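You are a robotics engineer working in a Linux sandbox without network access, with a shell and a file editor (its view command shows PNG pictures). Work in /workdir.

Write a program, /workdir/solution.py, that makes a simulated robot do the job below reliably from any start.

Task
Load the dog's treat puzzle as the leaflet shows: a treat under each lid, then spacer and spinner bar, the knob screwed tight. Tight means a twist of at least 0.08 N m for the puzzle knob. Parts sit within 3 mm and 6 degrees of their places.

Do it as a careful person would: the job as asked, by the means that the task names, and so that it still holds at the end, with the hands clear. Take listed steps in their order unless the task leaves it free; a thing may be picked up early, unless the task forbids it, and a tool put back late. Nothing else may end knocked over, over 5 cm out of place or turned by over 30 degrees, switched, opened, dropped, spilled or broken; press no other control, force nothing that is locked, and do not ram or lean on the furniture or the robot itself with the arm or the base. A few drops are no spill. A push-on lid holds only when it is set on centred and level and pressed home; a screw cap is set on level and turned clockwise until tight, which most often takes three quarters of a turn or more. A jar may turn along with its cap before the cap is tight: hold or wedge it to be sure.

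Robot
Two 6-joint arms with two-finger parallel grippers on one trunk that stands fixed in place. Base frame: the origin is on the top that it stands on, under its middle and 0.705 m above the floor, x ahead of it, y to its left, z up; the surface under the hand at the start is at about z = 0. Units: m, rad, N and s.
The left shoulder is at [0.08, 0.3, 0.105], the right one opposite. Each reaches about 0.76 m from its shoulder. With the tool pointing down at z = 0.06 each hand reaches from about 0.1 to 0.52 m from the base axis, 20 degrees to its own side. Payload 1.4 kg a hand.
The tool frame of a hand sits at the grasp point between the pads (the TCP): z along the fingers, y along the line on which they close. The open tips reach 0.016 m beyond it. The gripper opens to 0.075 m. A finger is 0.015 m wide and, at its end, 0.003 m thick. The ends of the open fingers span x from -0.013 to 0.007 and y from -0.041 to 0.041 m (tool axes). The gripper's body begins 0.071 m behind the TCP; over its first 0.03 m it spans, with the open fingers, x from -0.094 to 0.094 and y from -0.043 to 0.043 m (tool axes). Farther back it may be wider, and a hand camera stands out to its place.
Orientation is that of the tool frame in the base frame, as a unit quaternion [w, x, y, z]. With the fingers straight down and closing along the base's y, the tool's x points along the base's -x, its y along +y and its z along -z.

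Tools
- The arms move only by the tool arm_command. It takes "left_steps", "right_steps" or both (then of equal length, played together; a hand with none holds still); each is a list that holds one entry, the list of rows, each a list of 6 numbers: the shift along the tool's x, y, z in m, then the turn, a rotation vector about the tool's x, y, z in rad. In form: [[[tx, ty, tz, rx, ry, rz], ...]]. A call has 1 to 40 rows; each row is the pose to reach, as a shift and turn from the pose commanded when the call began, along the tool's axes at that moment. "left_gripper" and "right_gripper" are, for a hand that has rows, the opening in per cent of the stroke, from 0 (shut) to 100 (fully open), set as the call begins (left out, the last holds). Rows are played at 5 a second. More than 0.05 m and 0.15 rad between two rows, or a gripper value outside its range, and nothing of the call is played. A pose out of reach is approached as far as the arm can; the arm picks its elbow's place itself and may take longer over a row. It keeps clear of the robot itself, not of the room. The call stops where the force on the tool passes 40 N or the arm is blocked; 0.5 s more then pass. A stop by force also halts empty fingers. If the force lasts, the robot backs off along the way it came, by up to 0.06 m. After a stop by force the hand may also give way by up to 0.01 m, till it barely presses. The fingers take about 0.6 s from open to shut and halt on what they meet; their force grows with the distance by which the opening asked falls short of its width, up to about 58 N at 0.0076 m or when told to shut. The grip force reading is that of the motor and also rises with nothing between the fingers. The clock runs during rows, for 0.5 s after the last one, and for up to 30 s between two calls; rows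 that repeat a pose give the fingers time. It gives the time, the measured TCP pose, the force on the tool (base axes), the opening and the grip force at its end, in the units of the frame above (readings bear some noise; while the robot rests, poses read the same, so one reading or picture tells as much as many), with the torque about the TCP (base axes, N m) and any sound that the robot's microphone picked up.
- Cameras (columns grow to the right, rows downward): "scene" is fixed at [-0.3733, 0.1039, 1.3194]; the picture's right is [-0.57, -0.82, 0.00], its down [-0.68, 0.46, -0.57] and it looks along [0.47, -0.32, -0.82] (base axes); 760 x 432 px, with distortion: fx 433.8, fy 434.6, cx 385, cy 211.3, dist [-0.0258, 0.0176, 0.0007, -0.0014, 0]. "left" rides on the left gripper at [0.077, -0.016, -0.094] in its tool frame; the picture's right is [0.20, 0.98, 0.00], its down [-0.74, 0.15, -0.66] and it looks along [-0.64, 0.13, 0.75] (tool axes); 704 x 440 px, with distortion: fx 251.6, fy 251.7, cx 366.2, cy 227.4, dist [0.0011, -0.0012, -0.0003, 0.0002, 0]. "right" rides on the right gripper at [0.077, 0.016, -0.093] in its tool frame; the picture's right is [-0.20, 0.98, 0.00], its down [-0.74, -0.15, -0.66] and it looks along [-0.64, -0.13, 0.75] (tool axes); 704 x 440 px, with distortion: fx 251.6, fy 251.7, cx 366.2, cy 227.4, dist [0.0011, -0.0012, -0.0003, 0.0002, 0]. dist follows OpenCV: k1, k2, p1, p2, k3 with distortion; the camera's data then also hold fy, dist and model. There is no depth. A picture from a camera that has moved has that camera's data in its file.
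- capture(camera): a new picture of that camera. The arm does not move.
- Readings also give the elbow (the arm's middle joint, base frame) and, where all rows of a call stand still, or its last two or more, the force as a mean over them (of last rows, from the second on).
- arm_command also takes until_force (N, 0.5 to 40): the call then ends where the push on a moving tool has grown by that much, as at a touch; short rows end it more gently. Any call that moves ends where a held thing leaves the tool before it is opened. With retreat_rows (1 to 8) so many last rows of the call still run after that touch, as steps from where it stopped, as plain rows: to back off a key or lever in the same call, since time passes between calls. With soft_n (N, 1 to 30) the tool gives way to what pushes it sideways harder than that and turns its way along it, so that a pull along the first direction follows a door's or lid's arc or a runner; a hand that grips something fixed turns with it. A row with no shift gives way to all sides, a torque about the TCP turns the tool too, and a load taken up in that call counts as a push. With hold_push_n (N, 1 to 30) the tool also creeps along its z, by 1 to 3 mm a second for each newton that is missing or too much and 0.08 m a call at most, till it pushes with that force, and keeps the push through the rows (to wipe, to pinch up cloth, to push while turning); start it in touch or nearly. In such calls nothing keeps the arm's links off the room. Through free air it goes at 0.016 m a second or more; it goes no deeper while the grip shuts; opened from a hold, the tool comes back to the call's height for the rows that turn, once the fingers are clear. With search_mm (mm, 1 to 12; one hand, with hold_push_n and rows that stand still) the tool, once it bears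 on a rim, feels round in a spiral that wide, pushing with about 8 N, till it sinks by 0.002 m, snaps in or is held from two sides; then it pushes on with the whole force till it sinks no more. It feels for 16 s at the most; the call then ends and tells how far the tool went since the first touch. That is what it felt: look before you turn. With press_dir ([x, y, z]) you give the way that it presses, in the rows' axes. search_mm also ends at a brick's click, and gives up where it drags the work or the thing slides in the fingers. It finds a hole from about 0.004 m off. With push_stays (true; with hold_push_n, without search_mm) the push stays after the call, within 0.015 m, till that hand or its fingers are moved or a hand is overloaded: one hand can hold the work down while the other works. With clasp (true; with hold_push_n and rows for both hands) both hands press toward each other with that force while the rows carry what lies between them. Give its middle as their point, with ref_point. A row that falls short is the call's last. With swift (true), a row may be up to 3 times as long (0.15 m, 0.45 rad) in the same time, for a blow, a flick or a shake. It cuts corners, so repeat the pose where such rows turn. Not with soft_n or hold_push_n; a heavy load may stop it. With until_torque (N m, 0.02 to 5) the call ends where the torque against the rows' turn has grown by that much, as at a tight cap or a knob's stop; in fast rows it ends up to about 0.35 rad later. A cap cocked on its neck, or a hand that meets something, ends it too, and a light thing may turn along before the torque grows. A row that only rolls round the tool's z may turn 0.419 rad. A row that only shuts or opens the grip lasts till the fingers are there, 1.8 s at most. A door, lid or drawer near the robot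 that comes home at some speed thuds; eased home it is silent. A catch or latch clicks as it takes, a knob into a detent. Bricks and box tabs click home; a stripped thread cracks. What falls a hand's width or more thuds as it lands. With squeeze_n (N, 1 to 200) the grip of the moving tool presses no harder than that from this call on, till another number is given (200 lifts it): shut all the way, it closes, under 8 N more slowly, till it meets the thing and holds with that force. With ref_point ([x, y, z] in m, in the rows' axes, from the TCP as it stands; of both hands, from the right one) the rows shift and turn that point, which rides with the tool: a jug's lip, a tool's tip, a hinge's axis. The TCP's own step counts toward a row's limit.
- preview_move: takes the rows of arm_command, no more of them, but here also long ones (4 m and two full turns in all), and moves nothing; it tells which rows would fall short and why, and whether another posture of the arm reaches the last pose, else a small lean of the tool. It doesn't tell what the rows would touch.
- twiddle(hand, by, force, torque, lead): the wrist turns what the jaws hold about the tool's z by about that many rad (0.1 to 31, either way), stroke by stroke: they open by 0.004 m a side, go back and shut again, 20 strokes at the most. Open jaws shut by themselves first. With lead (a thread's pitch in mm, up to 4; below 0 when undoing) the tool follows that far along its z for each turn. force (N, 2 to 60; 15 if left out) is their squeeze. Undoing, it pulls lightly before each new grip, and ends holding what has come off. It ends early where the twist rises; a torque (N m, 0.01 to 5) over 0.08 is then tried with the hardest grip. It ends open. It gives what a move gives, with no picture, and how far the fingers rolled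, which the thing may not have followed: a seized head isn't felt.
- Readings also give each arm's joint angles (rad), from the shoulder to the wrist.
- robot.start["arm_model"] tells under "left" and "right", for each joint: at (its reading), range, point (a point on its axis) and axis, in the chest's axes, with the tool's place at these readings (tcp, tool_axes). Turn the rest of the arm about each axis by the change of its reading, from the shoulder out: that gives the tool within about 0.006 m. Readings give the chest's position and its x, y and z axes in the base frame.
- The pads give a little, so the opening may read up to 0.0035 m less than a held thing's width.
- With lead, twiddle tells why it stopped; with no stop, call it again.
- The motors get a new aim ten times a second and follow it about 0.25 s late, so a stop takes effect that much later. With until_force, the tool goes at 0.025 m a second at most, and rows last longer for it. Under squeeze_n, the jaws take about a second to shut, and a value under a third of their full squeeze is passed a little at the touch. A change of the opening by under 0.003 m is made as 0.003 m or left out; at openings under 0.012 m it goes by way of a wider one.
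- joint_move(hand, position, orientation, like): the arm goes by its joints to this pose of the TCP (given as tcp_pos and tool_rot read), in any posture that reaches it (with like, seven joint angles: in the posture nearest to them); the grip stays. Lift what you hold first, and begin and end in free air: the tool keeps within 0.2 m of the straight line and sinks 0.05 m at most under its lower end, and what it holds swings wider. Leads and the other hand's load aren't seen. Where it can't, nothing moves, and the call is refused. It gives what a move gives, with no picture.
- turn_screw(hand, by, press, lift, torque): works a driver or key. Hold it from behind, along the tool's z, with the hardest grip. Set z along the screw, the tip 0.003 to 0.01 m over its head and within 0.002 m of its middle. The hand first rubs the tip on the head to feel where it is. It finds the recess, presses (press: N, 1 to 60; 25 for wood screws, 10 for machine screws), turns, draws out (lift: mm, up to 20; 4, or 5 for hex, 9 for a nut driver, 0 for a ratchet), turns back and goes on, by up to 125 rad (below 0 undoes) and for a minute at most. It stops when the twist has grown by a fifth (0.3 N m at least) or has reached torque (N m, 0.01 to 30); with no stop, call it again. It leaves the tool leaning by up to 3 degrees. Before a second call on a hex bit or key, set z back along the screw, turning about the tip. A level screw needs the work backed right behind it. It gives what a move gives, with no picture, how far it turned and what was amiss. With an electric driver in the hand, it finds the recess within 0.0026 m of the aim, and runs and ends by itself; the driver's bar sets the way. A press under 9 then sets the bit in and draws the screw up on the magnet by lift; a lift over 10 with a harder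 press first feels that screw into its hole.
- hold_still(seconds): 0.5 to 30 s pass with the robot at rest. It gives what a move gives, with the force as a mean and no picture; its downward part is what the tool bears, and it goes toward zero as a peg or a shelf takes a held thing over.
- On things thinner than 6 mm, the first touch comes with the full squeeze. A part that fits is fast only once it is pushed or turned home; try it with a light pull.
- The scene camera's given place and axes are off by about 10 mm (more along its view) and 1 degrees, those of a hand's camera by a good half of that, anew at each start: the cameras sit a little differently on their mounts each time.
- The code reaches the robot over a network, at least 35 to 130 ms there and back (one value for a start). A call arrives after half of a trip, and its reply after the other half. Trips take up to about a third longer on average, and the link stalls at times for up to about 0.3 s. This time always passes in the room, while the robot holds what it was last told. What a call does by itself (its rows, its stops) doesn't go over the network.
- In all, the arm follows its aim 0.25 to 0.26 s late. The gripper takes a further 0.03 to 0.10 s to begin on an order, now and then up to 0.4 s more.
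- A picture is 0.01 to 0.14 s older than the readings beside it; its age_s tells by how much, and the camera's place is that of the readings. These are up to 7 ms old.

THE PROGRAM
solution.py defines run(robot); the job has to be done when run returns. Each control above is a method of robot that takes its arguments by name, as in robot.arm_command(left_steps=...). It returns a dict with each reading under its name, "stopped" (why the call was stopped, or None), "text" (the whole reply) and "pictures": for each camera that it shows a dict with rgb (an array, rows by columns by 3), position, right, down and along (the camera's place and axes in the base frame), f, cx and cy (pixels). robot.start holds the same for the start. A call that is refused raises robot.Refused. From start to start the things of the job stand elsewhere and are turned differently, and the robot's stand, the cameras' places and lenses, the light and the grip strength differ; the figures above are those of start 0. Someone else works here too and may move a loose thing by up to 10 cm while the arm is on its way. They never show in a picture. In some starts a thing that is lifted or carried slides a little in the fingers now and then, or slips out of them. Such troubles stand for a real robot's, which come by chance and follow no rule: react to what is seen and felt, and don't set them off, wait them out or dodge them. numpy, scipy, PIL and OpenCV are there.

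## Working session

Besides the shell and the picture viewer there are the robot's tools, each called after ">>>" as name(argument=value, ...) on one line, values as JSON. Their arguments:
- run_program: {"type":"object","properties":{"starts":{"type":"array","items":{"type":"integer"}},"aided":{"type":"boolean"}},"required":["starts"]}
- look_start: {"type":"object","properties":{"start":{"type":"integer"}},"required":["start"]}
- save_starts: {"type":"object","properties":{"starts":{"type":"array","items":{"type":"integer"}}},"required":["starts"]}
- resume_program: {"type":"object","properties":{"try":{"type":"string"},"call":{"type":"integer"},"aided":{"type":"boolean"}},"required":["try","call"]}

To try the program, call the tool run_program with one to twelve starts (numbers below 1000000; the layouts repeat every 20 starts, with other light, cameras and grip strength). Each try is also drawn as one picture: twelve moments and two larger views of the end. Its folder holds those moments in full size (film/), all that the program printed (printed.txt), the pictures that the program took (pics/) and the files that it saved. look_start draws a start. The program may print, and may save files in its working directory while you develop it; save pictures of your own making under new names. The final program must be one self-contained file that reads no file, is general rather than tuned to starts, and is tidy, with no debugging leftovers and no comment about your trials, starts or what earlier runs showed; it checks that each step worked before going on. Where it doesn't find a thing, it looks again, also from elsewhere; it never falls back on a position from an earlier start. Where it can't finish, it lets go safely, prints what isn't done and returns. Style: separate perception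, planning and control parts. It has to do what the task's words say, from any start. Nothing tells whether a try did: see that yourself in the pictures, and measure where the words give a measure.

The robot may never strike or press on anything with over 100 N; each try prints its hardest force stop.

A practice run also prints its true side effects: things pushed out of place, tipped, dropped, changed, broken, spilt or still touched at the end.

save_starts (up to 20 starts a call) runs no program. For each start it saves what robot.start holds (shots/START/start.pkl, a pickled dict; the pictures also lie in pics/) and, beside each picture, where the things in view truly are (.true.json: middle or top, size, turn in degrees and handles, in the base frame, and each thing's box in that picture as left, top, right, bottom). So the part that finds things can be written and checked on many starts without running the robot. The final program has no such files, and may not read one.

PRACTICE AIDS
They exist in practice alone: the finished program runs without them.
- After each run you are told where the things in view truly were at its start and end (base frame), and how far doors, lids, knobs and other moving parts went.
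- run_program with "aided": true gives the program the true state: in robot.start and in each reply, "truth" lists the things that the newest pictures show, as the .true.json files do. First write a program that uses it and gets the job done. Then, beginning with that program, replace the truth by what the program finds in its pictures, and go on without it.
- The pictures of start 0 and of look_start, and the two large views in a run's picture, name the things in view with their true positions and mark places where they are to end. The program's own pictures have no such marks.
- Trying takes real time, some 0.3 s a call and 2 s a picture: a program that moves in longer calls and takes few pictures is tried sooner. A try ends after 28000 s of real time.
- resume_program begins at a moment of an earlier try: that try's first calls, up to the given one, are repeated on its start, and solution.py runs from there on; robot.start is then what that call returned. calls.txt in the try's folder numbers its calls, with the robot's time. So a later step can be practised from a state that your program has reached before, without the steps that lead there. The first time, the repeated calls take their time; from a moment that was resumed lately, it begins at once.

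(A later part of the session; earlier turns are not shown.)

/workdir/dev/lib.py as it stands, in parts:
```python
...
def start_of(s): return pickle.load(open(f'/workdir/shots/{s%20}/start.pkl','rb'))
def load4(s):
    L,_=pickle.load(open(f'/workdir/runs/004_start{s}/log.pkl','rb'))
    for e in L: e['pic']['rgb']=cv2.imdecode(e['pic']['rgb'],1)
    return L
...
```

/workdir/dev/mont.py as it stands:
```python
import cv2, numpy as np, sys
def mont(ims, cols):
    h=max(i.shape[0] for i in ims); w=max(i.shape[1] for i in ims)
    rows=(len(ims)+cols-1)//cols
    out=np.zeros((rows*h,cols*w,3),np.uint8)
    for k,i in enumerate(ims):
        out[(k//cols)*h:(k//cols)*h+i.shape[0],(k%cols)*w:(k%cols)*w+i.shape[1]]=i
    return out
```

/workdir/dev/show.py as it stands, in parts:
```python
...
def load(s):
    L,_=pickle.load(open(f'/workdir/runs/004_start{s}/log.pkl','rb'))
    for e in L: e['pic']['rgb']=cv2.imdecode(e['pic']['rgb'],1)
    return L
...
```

```bash
cd /workdir && cat src/70_job.py; cat dev/lib.py dev/plan20.py dev/ex4.py
```

```text
# ----------------------------------------------------------------------------
# Control: the job
# ----------------------------------------------------------------------------

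class GiveUp(Exception):
    """The job cannot be finished."""


class Job:
    # Stations (azimuth, radius, height, lean) from which each hand first looks round, and further ones.
    SURVEY = [(70, 0.22, 0.24, 28), (15, 0.22, 0.24, 28), (-40, 0.22, 0.24, 28),
              (-45, 0.15, 0.14, 4), (15, 0.15, 0.14, 4), (75, 0.15, 0.14, 4)]
    SECOND_SURVEY = [(40, 0.2, 0.26, 34), (-12, 0.2, 0.26, 34), (-62, 0.2, 0.26, 34), (-20, 0.2, 0.18, 12)]

    def __init__(self, robot):
        self.robot, self.scene = robot, Scene(robot.start)
        self.arms = {side: Arm(robot, self.scene.calibration, side) for side in SIDES}
        self.planner = Planner(self.scene, lambda side: self.arms[side].tool)
        self.to_do = leaflet_steps()
        self.busy = None        # the arm that is not parked
        self.last_seen = {}     # where each kind of part was last had to do with

    # Getting about

    def travel(self, side, tool, opening=None):
        """Bring a hand to a pose by a clear way, after parking the other one."""
        arm = self.arms[side]
        if self.busy not in (None, arm):
            self.park()
        self.busy, arm.trim = arm, np.zeros(6)
        goal = self.scene.calibration.joints(side, tool)
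        path = None if np.isnan(goal).any() else self.planner.route(
            side, arm.joints, goal, max(arm.opening, opening or 0.0), arm.load)
        if path is not None:
            arm.follow(path, 0.75 if arm.load else 1.0, **({} if opening is None else arm.fingers(opening)))
        if path is None or pose_gap(arm.tool, tool) > 0.015:
            self.planner.barred.append((side, tool))
            raise Setback("the hand cannot get there")
        return arm

    def park(self):
        self.travel(self.busy.side, self.planner.parked(self.busy.side), FULL_OPENING)
        self.busy = None

    def look(self, arm):
        view = arm.snapshot()
        view.located = self.scene.locate(view)
        arm.trust(view)
        return view

    def look_at(self, point, distance, sides=SIDES):
        """Go and look at a point; None if no hand can."""
        choice = self.planner.lookout(point, distance, sides)
        return choice and self.look(self.travel(*choice, FULL_OPENING))

    # Finding things

    def draw_in(self):
        """Bring both hands up and in from wherever they start, and park them."""
        for side, arm in self.arms.items():
            x, y, _ = arm.tool[:3, 3] - arm.model.base
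            azimuth = np.degrees(np.arctan2(y if side == "left" else -y, x))
            poses = [self.planner.station(side, azimuth, 0.25, 0.2, 20), self.planner.parked(side)]
            arm.sync()
            arm.follow(self.scene.calibration.joints(side, np.array(poses)))

    def survey(self):
        """Look round with both hands: calibrate the cameras and the arms, and find the puzzle and the parts."""
        scene, views = self.scene, []
        for stations in (self.SURVEY, self.SECOND_SURVEY):
            for side in SIDES[::-1]:
                for station in stations:
                    views.append(self.travel(side, self.planner.station(side, *station), FULL_OPENING).snapshot())
                    scene.learn_seat(views[-1])
            if any(scene.find_puzzle(view) for view in sorted(views, key=lambda view: abs(view.eye[1]))):
                break
        else:
            raise GiveUp("the puzzle is nowhere to be seen")
        unplaced = views
        for _ in range(2):
            unplaced = [view for view in unplaced if not scene.locate(view)]
        for side in SIDES:
            if sum(view.side == side for view in views if view not in unplaced) < 2:
                self.look_at(scene.puzzle[:3, 3], 0.3, [side])
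        scene.stage = scene.puzzle
        for view in views:
            scene.aim(view)
            scene.floor.add(view)
        for view in views:
            scene.scan(view)

    def find(self, kind):
        """A loose part of this kind that a close look has shown."""
        scene = self.scene
        grid = apply(scene.stage, at_height(np.mgrid[-0.16:0.25:0.18, -0.45:0.5:0.18].reshape(2, -1).T, -0.02))
        grid = sorted(grid, key=lambda point: gap_xy(point, self.last_seen.get(kind, scene.puzzle[:3, 3])))
        while grid:
            things = [thing for thing in scene.ranked(kind) if thing.looks < 2 and thing.evidence > 0.25]
            for thing in things[:scene.missing[kind]]:
                if thing.seen_in and thing.evidence > SURE:
                    return thing
            if things:
                things[0].looks += 1
                view = self.look_at(things[0].place, 0.15 + 0.03 * things[0].looks)
            else:
                view = self.look_at(grid.pop(0), 0.27)
            if view:
                scene.scan(view)
        raise GiveUp(f"no {kind.name} is to be found")

    def confirm(self, arm, thing, kinds=KINDS):
        """Look at a part again; it may have been moved meanwhile."""
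        view = self.look(arm)
        self.scene.scan(view, kinds)
        if thing.seen_in is not view:
            thing.seen_in = None
            raise Setback(f"the {thing.kind.name} is not where it was")

    # Picking up and setting down

    def pick(self, thing, task):
        """Take a part in hand. Returns the arm and the plan."""
        kind = thing.kind
        self.last_seen[kind] = thing.place
        for looks in range(5):
            plan = self.planner.transfer(thing, task)
            if plan is None:
                thing.seen_in, thing.looks = None, thing.looks + 1
                raise Setback(f"no grasp suits the {kind.name}")
            arm, hover = self.arms[plan.side], backed(plan.tool, APPROACH)
            if looks and pose_gap(hover, arm.tool) < 0.03:
                break
            self.confirm(self.travel(plan.side, hover, kind.width + GRIP_ROOM), thing)
        else:
            raise Setback(f"the {kind.name} looks different each time")
        arm.glide([hover, plan.tool] if pose_gap(hover, arm.tool) > 6 * MM else [plan.tool], 0.4)
        expected = thing.place
        self.confirm(arm, thing, [kind])
        plan.tool = shifted(plan.tool, thing.place - expected)
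        arm.reach(plan.tool, 1.5 * MM, 2)
        if pose_gap(arm.tool, plan.tool) > 8 * MM:
            self.planner.barred.append((arm.side, plan.tool))
            raise Setback(f"the hand does not get to the {kind.name}")
        arm.grip(kind.squeeze)
        self.scene.candidates.remove(thing)
        if not -5 * MM < arm.opening - kind.width < 7 * MM:
            self.scene.mirages.append((kind, thing.place))
            raise Setback(f"the fingers did not close on the {kind.name}")
        held = inverse(arm.tool) @ shifted(plan.part, thing.place - expected)
        held[1, 3] -= apply(held, [kind.hold * UP])[0, 1]
        tilt = 1.0 if tilt_of(thing.pose) < 0.03 else 5.0
        arm.load = Thing(kind, held, spread_of([1.2 * MM, 0.4 * MM, 1.2 * MM], [tilt, tilt, 3.0]))
        arm.glide([shifted(arm.tool, 4 * MM * UP), backed(arm.tool, APPROACH)], 0.4)
        self.scene.track_load(self.look(arm))
        return arm, plan

    def bring(self, arm, part, tolerance):
        arm.reach(part @ inverse(arm.load.pose), tolerance)

    def release(self, arm, room, rise=3 * MM):
        """Open the fingers by this much and draw back, first straight up."""
        arm.let_go(max(arm.opening, arm.load.kind.width - 1 * MM) + room)
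        above = shifted(arm.tool, rise * UP)
        arm.glide([above, backed(above, APPROACH - rise)], 0.4, touching=True)

    def set_down(self, arm, part, level):
        """Put the held part on a flat spot, and see how it has come to lie."""
        kind = arm.load.kind
        self.last_seen[kind] = part[:3, 3]
        self.travel(arm.side, backed(part @ inverse(arm.load.pose), 0.025))
        self.scene.track_load(self.look(arm))
        arm.glide([shifted(part, -2 * MM * UP) @ inverse(arm.load.pose)], 0.2, touching=True)
        self.release(arm, GRIP_ROOM)
        upright = pose(turn_z(yaw_of(part)), np.r_[part[:2, 3], level + kind.foot])
        self.scene.candidates.append(Thing(kind, upright, spread_of(6 * MM, 10.0), upright, 0.5))
        self.scene.scan(self.look(arm))

    # Fitting a part

    def aimed(self, goal, height):
        return shifted(self.scene.puzzle @ goal, height * UP)

    def line_up(self, arm, goal, height, tolerance):
        """Hold the part at this height over its goal, correcting by sight till it is within the tolerance."""
        for _ in range(5):
            view = self.look(arm)
            if not view.located and not (self.scene.find_puzzle(view) and self.look(arm).located):
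                raise Setback("the puzzle is not where it was")
            if not self.scene.track_load(view) and arm.opening < arm.load.kind.width - 5 * MM:
                raise Setback(f"the {arm.load.kind.name} has slipped out")
            miss = step_between(view.tool @ arm.load.pose, self.aimed(goal, height))
            if np.hypot(*miss[:2]) < tolerance and abs(miss[2]) < 2.5 * MM and np.linalg.norm(miss[3:]) < 0.03:
                return
            self.bring(arm, self.aimed(goal, height), 0.7 * tolerance)

    def height_over(self, arm, goal):
        return (arm.tool @ arm.load.pose)[2, 3] - self.aimed(goal, 0.0)[2, 3]

    def lower(self, arm, goal, height, pace=0.12):
        arm.glide([self.aimed(goal, height) @ inverse(arm.load.pose)], pace, touching=True)

    def drop_in(self, arm, task, goal):
        """Let a treat go as low in its well as the fingers reach."""
        self.line_up(arm, goal, task.entry + 5 * MM, 1.5 * MM)
        sink = self.planner.sink(task, self.aimed(goal, task.release) @ inverse(arm.load.pose), arm.opening + 6 * MM)
        self.lower(arm, goal, task.release - sink, 0.2)
        self.release(arm, 5 * MM, sink + 3 * MM)

    def engage(self, arm, task, goal):
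        """Get a part started on the post or in its well."""
        for _ in range(5):
            self.line_up(arm, goal, task.entry + 3.5 * MM, 0.6 * MM if task.entry > PLUG_LENGTH else 0.9 * MM)
            self.lower(arm, goal, task.entry - 9 * MM)
            if self.height_over(arm, goal) < task.entry - 4.5 * MM or task.kind is KNOB:
                return
            self.scene.track_load(self.look(arm))
            arm.glide([shifted(arm.tool, 4 * MM * UP)], 0.2, touching=True)
        raise Setback(f"the {task.name} does not go in")

    def slide_home(self, arm, task, goal):
        self.engage(arm, task, goal)
        self.lower(arm, goal, -2.5 * MM, 0.2)
        self.scene.track_load(self.look(arm))
        self.release(arm, 12 * MM)

    def screw_on(self, arm, task, goal):
        self.engage(arm, task, goal)
        self.scene.track_load(self.look(arm))
        arm.load, arm.command = None, None
        arm.take(self.robot.twiddle(hand=arm.side, by=20.0, force=15.0, torque=0.13, lead=1.25))
        arm.glide([backed(arm.tool, 0.035)], 0.4, touching=True)

    def install(self, arm, task):
        """Fit the held part in its place, and check that it sits there."""
        scene, kind = self.scene, task.kind
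        self.last_seen[kind] = (scene.puzzle @ task.place)[:3, 3]
        goals = shifted(scene.puzzle @ task.place @ symmetries(kind), task.release * UP)
        best = self.planner.best_goal(arm.side, arm.load, goals, task.entry - task.release + 0.015)
        if best is None:
            raise Setback(f"the {kind.name} cannot be fitted as it is held")
        goal = inverse(scene.puzzle) @ shifted(best, -task.release * UP)
        self.travel(arm.side, self.aimed(goal, task.entry + 0.013) @ inverse(arm.load.pose))
        {TREAT: self.drop_in, KNOB: self.screw_on}.get(kind, self.slide_home)(arm, task, goal)
        scene.calibration.loosen_puzzle(0.3 * MM, 0.1)
        match = scene.measure(self.look(arm), kind, goal)
        scene.missing[kind] -= 1
        if kind is not TREAT:
            scene.fitted.append((kind, goal))

    def recover(self):
        """After a setback, put down what the busy hand still holds and get it into free air."""
        arm = self.busy
        if arm is None:
            return
        if arm.load and arm.opening < arm.load.kind.width - 5 * MM:
            self.last_seen[arm.load.kind], arm.load = arm.tool[:3, 3], None
        if arm.load is None:
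            arm.let_go(max(arm.opening, 0.03) + 5 * MM)
        arm.glide([shifted(backed(arm.tool, 0.02), 0.015 * UP)], 0.4, touching=True)
        arm.sync()
        if arm.load:
            self.set_down(arm, *self.planner.put_aside(arm.side, arm.load, arm.tool))

    def do(self, task):
        for _ in range(10):
            try:
                arm, plan = self.pick(self.find(task.kind), task)
                if plan.level is None:
                    return self.install(arm, task)
                self.set_down(arm, plan.goal, plan.level)
            except Setback:
                self.recover()
        raise GiveUp(f"the {task.name} would not go in its place")

    def load_puzzle(self):
        self.draw_in()
        self.survey()
        while self.to_do:
            self.do(self.to_do[0])
            self.to_do.pop(0)

    def clear_hands(self):
        self.recover()
        if self.busy:
            self.park()


def run(robot):
    job = Job(robot)
    try:
        job.load_puzzle()
    except (GiveUp, Setback, robot.Refused) as reason:
        print(f"Stopped: {reason}. Not done: {', '.join(task.name for task in job.to_do)}.")
    try:
        job.clear_hands()
    except (GiveUp, Setback, robot.Refused) as reason:
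        print(f"The hands may not be clear: {reason}.")
import sys,glob,pickle,json,time
sys.path.insert(0,'/workdir/dev')
from mont import mont
for f in sorted(glob.glob('/workdir/src/[0-8]*.py')): exec(compile(open(f).read(),f,'exec'))
np.set_printoptions(linewidth=200,suppress=True,precision=2)
def start_of(s): return pickle.load(open(f'/workdir/shots/{s%20}/start.pkl','rb'))
def load4(s):
    L,_=pickle.load(open(f'/workdir/runs/004_start{s}/log.pkl','rb'))
    for e in L: e['pic']['rgb']=cv2.imdecode(e['pic']['rgb'],1)
    return L
S4=[0,1,3,4,5,6,9,10,12,13,16,18]
def draw(view,rgb,items,scale=1,box=None):
    im=cv2.resize(rgb[...,::-1],None,fx=scale,fy=scale,interpolation=cv2.INTER_CUBIC)
    for it in items:
        shape,frame=it[:2]; col=it[2] if len(it)>2 else (0,255,0)
        c=Contour(view,shape,frame)
        for p in (c.pixels+0.5)*scale-0.5: cv2.circle(im,(int(round(p[0]*16)),int(round(p[1]*16))),10 if scale<2 else 16,col,-1,cv2.LINE_AA,4)
    if box is not None:
        x0,y0,w,h=[int(b*scale) for b in box]; im=cv2.copyMakeBorder(im,2000,2000,2000,2000,0)[2000+y0:2000+y0+h,2000+x0:2000+x0+w].copy()
    return im
def label(im,t):
    cv2.putText(im,str(t),(3,14),0,0.45,(0,0,0),3); cv2.putText(im,str(t),(3,14),0,0.45,(0,255,255),1); return im
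def save(ims,cols,name='a'): cv2.imwrite(f'/workdir/view/{name}.png',mont(ims,cols))
def read_tool(r,side):
    q=r[side+'_tool_rot']; return pose(Rotation.from_quat([q[1],q[2],q[3],q[0]]).as_matrix(),r[side+'_tcp_pos'])
BYNAME={'dog treat':TREAT,'wooden spacer':SPACER,'spinner bar':BAR,'puzzle knob':KNOB,**{k.name:k for k in LIDS.values()}}
from lib import *
def truth_things(s):
    return json.load(open('/workdir/dev/layouts.json'))[str(s%20)]
def truth_pose(t,boards,rng):
    k=BYNAME[t['name']]; c=np.array(t['centre'],float); yaw=np.radians(t['yaw']); R=turn_z(yaw)
    if k is BAR: c[2]-=.002
    if t['tilt']>0 and not (k is TREAT and t['tilt']>80):
        b=min(boards,key=lambda b:gap_xy(b,c)); d=c[:2]-b[:2]; e=np.abs(d)-[.17,.1225]; i=np.argmax(e); out=np.zeros(3); out[i]=np.sign(d[i])
        if k is SPACER: out=turn_z(rng.uniform(0,6.28))[:,0]
        R=turn(np.cross(UP,out)*np.radians(t['tilt']))@R
    return pose(R,c)
def layout(s,seed=0):
    tr=truth_things(s); rng=np.random.default_rng(seed+s)
    P=[t for t in tr if t['name']=='treat puzzle'][0]['centre']; puzzle=pose(pos=[P[0],P[1],.036]); boards=[np.array([P[0]+.06,P[1]+y,0]) for y in(.345,-.345)]
    return puzzle,boards,[(BYNAME[t['name']],truth_pose(t,boards,rng)) for t in tr if t['name'] in BYNAME]
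def mkscene(s):
    puzzle,boards,things=layout(s); sc=Scene(start_of(s)); sc.calibration.place_puzzle(puzzle); sc.stage=sc.puzzle
    F=sc.floor; on=np.any([np.all(abs(F.points[...,:2]-b[:2])<[.17,.1225],-1) for b in boards],0)
    F.votes[...,0]=1; F.votes[...,1]=~on; F.votes[...,2]=on
    for k,T in things: sc.candidates.append(Thing(k,T,np.eye(6)*1e-6,T,0.8))
    return sc
if __name__=='__main__':
  for s in map(int,sys.argv[1:]) if sys.argv[1:] else range(20):
    sc=mkscene(s); pl=Planner(sc,lambda side:pl.parked(side)); out=[]; t0=time.time()
    for task in leaflet_steps():
        k=task.kind
        if not sc.ranked(k): out.append(k.name[:3]+':none'); continue
        th=sc.ranked(k)[0]; txt=k.name[:3]+':'
        if pl.lookout(th.place,.18) is None: txt+='NOLOOK'
        for _ in range(3):
            tf=pl.transfer(th,task)
            if tf is None: txt+='FAIL'+str(th.place); break
            q=sc.calibration.joints(tf.side,tf.tool)
            txt+='%s%.1f(%d)'%(tf.side[0],tf.cost,np.degrees(np.arccos(min(1,-tf.tool[2,2]))))
            if tf.level is None: break
            txt+='>(%.2f,%.2f,t%d)'%(*tf.goal[:2,3],np.degrees(tilt_of(tf.goal))); th.pose=pose(turn_z(yaw_of(tf.goal)),np.r_[tf.goal[:2,3],tf.level+k.foot])
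        out.append(txt); sc.candidates.remove(th); sc.missing[k]-=1
        if k is not TREAT: sc.fitted.append((k,task.place))
    print(s,'%.1fs'%(time.time()-t0),' '.join(out))

import pickle,re
def m2q(R):
    q=Rotation.from_matrix(R).as_quat(); return [float(q[3]),float(q[0]),float(q[1]),float(q[2])]
def run(robot):
    out=[]
    for side in ['right','left']:
        k=Kinematics(robot.start,side); sg=1 if side=='left' else -1
        def at(az,r,z,tilt,roll,sl=0):
            Z=turn_z(np.radians(az)*sg); return pose(Z@turn([np.radians(sl),0,0])@turn([0,-np.radians(tilt),0])@turn_z(np.radians(roll))@DOWN,k.base+Z@[r,0,z])
        cmd=at(0,.22,.14,2,0); robot.joint_move(hand=side,position=cmd[:3,3].tolist(),orientation=m2q(cmd[:3,:3]))
        def pv(Ts,op):
            D=inverse(cmd)@np.array(Ts); t=robot.preview_move(**{side+'_steps':[np.c_[D[:,:3,3],rotvec_of(D[:,:3,:3])].tolist()]})['text']
            out.append(dict(side=side,T=np.array(Ts),text=t,op=op))
        for op in ([100,40] if side=='right' else [40]):
            robot.arm_command(**{side+'_steps':[[[0]*6]*3],side+'_gripper':op})
            for az in ([-10] if op==100 or side=='left' else [-10,-35]):
              for tilt in ([0] if op==100 else [0,-12,-24] if side=='right' else [-12]):
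                for roll in range(-105,106,15):
                    pv([at(az,r,.014,tilt,roll) for r in np.arange(.19,.04,-.004)],op)
        if side=='right':
            for z in [.04,.06,.08,.1]:
                for roll in [-45,0,45,90]: pv([at(-10,r,z,0,roll) for r in np.arange(.19,.04,-.004)],op)
        else:
            for r in [.2,.225,.26,.3]:
              for tilt in [0,20,35]:
                for roll in [0,30,60,90]: pv([at(az,r,.025,tilt,roll) for az in np.arange(-55,-114,-1.5)],op)
    pickle.dump(out,open('log.pkl','wb')); print(' '*1500)
```

View /workdir/start0/pics/000_scene.png

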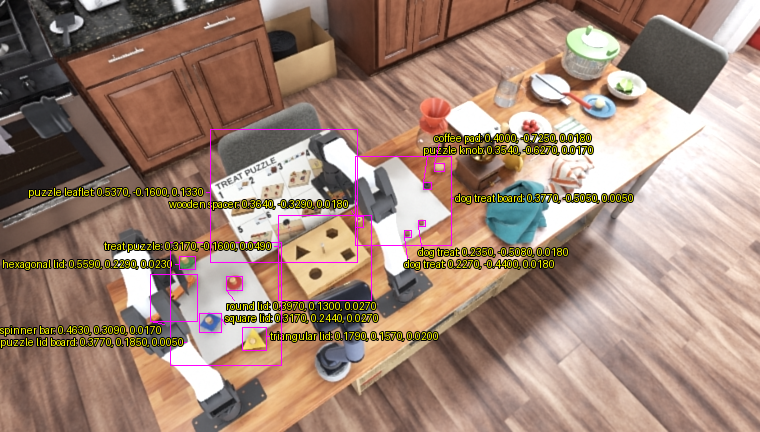

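```bash
cd /workdir && cat > /tmp/k.py <<'E'
import sys; sys.path.insert(0,'/workdir/dev')
from lib import *
s=start_of(0)
print([k for k in s]); print({k:(v if k!='rgb' else v.shape) for k,v in s['pictures']['left'].items()})
print(json.load(open('/workdir/dev/layouts.json'))['0'][:4])
L=load4(0); print(L[0].keys()); print(L[0]['truth'][:3] if 'truth' in L[0] else None)
E
python /tmp/k.py; cat dev/ex3.py | head -60; cd dev && timeout 550 python plan20.py 6 5 14 13
```

```text
['stopped', 'text', 'time', 'left_tcp_pos', 'left_tool_rot', 'left_wrist_force', 'left_wrist_torque', 'left_gripper_width', 'left_finger_force', 'left_joint angles', 'left_elbow', 'right_tcp_pos', 'right_tool_rot', 'right_wrist_force', 'right_wrist_torque', 'right_gripper_width', 'right_finger_force', 'right_joint angles', 'right_elbow', 'chest position', 'chest axes', 'pictures', 'arm_model']
{'position': array([0.32, 0.28, 0.21]), 'right': array([-0.2 ,  0.98, -0.01]), 'down': array([0.76, 0.16, 0.63]), 'along': array([ 0.62,  0.12, -0.78]), 'f': 251.6, 'cx': 366.2, 'cy': 227.4, 'fy': 251.7, 'dist': array([ 0., -0., -0.,  0.,  0.]), 'model': 'radial', 'age_s': 0.079, 'rgb': (440, 704, 3)}
[{'name': 'round lid', 'centre': [0.397, 0.13, 0.027], 'size': [0.05, 0.05, 0.035], 'yaw': -90.0, 'tilt': 0, 'foot_top_z': [0.009, 0.044], 'box': [226, 276, 242, 290]}, {'name': 'dog treat', 'centre': [0.235, -0.508, 0.018], 'size': [0.019, 0.019, 0.018], 'yaw': 61.0, 'tilt': 0, 'foot_top_z': [0.009, 0.027], 'box': [418, 220, 425, 226]}, {'name': 'square lid', 'centre': [0.317, 0.244, 0.027], 'size': [0.046, 0.046, 0.035], 'yaw': -150.0, 'tilt': 0, 'foot_top_z': [0.009, 0.044], 'box': [199, 313, 221, 332]}, {'name': 'dog treat', 'centre': [0.227, -0.44, 0.018], 'size': [0.019, 0.019, 0.018], 'yaw': -28.0, 'tilt':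 0, 'foot_top_z': [0.009, 0.027], 'box': [404, 230, 411, 237]}]
dict_keys(['name', 'side', 'cmd', 'r', 'pic', 'truth'])
[{'name': 'round lid', 'centre': [0.397, 0.13, 0.027], 'size': [0.05, 0.05, 0.035], 'yaw': -90.0, 'tilt': 0, 'foot_top_z': [0.009, 0.044]}, {'name': 'dog treat', 'centre': [0.235, -0.508, 0.018], 'size': [0.019, 0.019, 0.018], 'yaw': 61.0, 'tilt': 0, 'foot_top_z': [0.009, 0.027]}, {'name': 'square lid', 'centre': [0.317, 0.244, 0.027], 'size': [0.046, 0.046, 0.035], 'yaw': -150.0, 'tilt': 0, 'foot_top_z': [0.009, 0.044]}]

import pickle,time
def m2q(R):
    q=Rotation.from_matrix(R).as_quat(); return [float(q[3]),float(q[0]),float(q[1]),float(q[2])]
def rp(r,side):
    q=r[side+'_tool_rot']; return pose(Rotation.from_quat([q[1],q[2],q[3],q[0]]).as_matrix(),r[side+'_tcp_pos'])
class A:
    def __init__(s,robot,side,L):
        s.r=robot; s.side=side; s.k=Kinematics(robot.start,side); s.st=robot.start; s.L=L; s.cmd=None; s.sg=1 if side=='left' else -1
    def at(s,az,r,z,tilt,roll=0):
        Z=turn_z(np.radians(az)*s.sg); return pose(Z@turn([0,-np.radians(tilt),0])@turn_z(np.radians(roll))@DOWN,s.k.base+Z@[r,0,z])
    def q(s): return s.k.solve(rp(s.st,s.side))
    def jm(s,T):
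        try: r=s.r.joint_move(hand=s.side,position=[float(x) for x in T[:3,3]],orientation=m2q(T[:3,:3]))
        except s.r.Refused as e: print('refused',T[:3,3],e); return False
        if r['stopped']: print(r['stopped'])
        s.cmd=T; s.st=r; return True
    def rel(s,Ts):
        D=inverse(s.cmd)@Ts; return [np.c_[D[:,:3,3],rotvec_of(D[:,:3,:3])].tolist()]
    def rows(s,qs):
        Ts=s.k.forward(np.array(qs)); s.st=s.r.arm_command(**{s.side+'_steps':s.rel(Ts)}); s.cmd=Ts[-1]
    def cap(s,name):
        r=s.r.capture(camera=s.side); p=dict(r['pictures'][s.side]); p['rgb']=cv2.imencode('.png',p['rgb'])[1]
        s.L.append(dict(name=name,side=s.side,cmd=s.cmd,r={k:v for k,v in s.st.items() if k not in('truth','pictures','text')},pic=p,truth=r['truth']))
def run(robot):
    L=[];F=[]; rng=np.random.default_rng(int(abs(robot.start['pictures']['scene']['position'][1])*1e4))
    probe=abs(robot.start['pictures']['scene']['position'][1]-0.1039)<1e-3
    try:
      for side in ['right','left']:
        a=A(robot,side,L); a.k
        p=np.array(robot.start[side+'_tcp_pos'])-a.k.base; az0=np.degrees(np.arctan2(p[1],p[0]))*a.sg
        a.jm(a.at(az0,0.25,0.2,20))
        for v in [(70,.22,.24,28),(15,.22,.24,28),(-40,.22,.24,28),(-45,.15,.14,2),(15,.15,.14,2),(75,.15,.14,2)]:
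            if a.jm(a.at(*v)): a.cap(str(v))
        if probe and side=='left':
            a.jm(a.at(0,.2,.14,2)); out=[]
            def pv(tag,Ts):
                t=robot.preview_move(**{side+'_steps':a.rel(np.array(Ts))})['text']; print(tag,t[:260])
            for roll in [0,45,90,-90]:
              for tilt in [0,-15]:
                for z in [0.02,0.07]:
                    pv(('base',roll,tilt,z),[a.at(0,r,z,tilt,roll) for r in np.arange(0.2,0.04,-0.01)])
            for roll in [0,90,-90]:
              for r in [0.18,0.23,0.3]:
                for z in [0.03,0.13]:
                    pv(('pole',roll,r,z),[a.at(az,r,z,0,roll) for az in np.arange(-40,-110,-5)])
        elif side=='right' or True:
            D=np.array([4,14,11,12,9,8])*1e-3
            T0=a.at(10,0.3,0.12,3); a.jm(T0); c=np.zeros(6)
            for i in range(16):
                mode=i%4; q=a.q(); lag=a.k.solve(a.cmd)-q
                goal=a.k.solve(shifted(T0,rng.normal(0,0.002,3))); dq=goal-q; sg=np.sign(dq)
                if mode==0: qs=[goal+c+D*sg]
                elif mode==1: qs=[q+dq*k/3+c+D*sg for k in(1,2,3)]
                elif mode==2: qs=[goal+c+D*k*(-1)**j for j,k in enumerate([2,1.8,1.6,1.4,1.2,1,0.8,0])]
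                else: qs=[goal+c+D*sg,goal+c+D*sg,goal+c]
                a.rows(qs); q1=a.q(); F.append(dict(side=side,mode=mode,q=q,lag=lag,goal=goal,q1=q1,cmd=qs[-1],p1=a.st[side+'_tcp_pos'],pg=a.k.forward(goal)[:3,3]))
        a.jm(a.at(45,.2,.2,20))
    finally:
        pickle.dump((L,F),open('log.pkl','wb'))
6 3.6s tre:r0.5(0) tre:r0.5(0) tre:r0.5(0) tre:r1.3(17) hex:l3.6(0)>(0.28,0.00,t0)r0.5(0) tri:r1.4(17) squ:r0.7(10) rou:r1.0(12) spa:r0.5(6) spi:l13.2(16)>(0.32,0.10,t0)r1.7(12) kno:r3.8(17)>(0.32,-0.44,t5)r0.4(0)
5 3.8s tre:r0.5(0) tre:r0.5(0) tre:r0.5(0) tre:r0.5(0) hex:l3.3(5)>(0.30,0.00,t0)r0.5(0) tri:r0.5(0) squ:r1.0(9) rou:r1.0(12) spa:r0.5(6) spi:l8.7(9)>(0.32,0.10,t0)r1.7(12) kno:r4.2(23)>(0.32,-0.44,t11)r0.4(0)
14 2.7s tre:r0.7(0) tre:r0.9(0) tre:r0.8(0) tre:r0.5(0) hex:l2.0(23) tri:l1.0(19) squ:l1.0(11) rou:l0.5(0) spa:r0.5(6) spi:l8.7(7)>(0.40,0.30,t0)l1.3(12) kno:r1.0(0)
13 2.7s tre:r0.7(0) tre:l0.6(0) tre:r0.5(0) tre:r1.0(6) hex:l2.1(8) tri:l0.5(0) squ:l0.5(0) rou:l0.5(0) spa:r1.0(12) spi:l0.9(6) kno:r3.4(0)>(0.12,-0.06,t0)l0.4(0)
```

```bash
cd /workdir && ls runs/004_start0 runs/004_start0/pics | head -40; head -c 1500 runs/004_start0/calls.txt
```

```text
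runs/004_start0:
calls.txt
film
film.png
log.pkl
pics
printed.txt
solution.py

runs/004_start0/pics:
000_left.json
000_left.png
000_right.json
000_right.png
000_scene.json
000_scene.png
003_right.json
003_right.png
005_right.json
005_right.png
008_right.json
008_right.png
010_right.json
010_right.png
012_right.json
012_right.png
014_right.json
014_right.png
040_left.json
040_left.png
043_left.json
043_left.png
045_left.json
045_left.png
047_left.json
047_left.png
049_left.json
049_left.png
052_left.json
052_left.png
1 1.2 s joint_move
2 2.8 s joint_move
3 2.8 s capture
4 4.2 s joint_move
5 4.3 s capture
6 5.7 s joint_move
7 5.8 s capture
8 6.9 s joint_move
9 6.9 s capture
10 8.4 s joint_move
11 8.5 s capture
12 9.9 s joint_move
13 10.0 s capture
14 11.5 s joint_move
15 12.3 s arm_command
16 13.5 s arm_command
17 15.7 s arm_command
18 16.8 s arm_command
19 17.6 s arm_command
20 18.8 s arm_command
21 21.0 s arm_command
22 22.1 s arm_command
23 22.9 s arm_command
24 24.1 s arm_command
25 26.2 s arm_command
26 27.6 s arm_command
27 28.4 s arm_command
28 29.6 s arm_command
29 31.7 s arm_command
30 32.9 s arm_command
31 34.1 s joint_move
32 35.3 s joint_move
33 36.8 s joint_move
34 36.9 s capture
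35 38.3 s joint_move
36 38.4 s capture
37 39.8 s joint_move
38 39.9 s capture
39 40.9 s joint_move
40 41.0 s capture
41 42.5 s joint_move
42 42.5 s capture
43 44.0 s joint_move
44 44.1 s capture
45 45.7 s joint_move
46 45.8 s preview_move
47 45.9 s preview_move
48 45.9 s preview_move
49 46.0 s preview_move
50 46.1 s preview_move
51 46.1 s preview_move
52 46.2 s preview_move
53 46.3 s preview_move
54 46.3 s preview_move
55 46.4 s preview_move
56 46.5 s preview_move
57 46.6 s preview_move
58 46.6 s preview_move
59 46.7 s preview_move
60 46.8 s preview_move
61 46.8 s preview_move
62 46.9 s preview_move
63 47.0 s preview_move
64 47.0 s preview_move
65 47.1 s preview_move
66 47.2 s preview_move
67 47.2 s preview_move
68 47.3 s preview_move
69 47.4 s preview_move
70 47.5 s preview_move
71 47.5 s preview_mov
```

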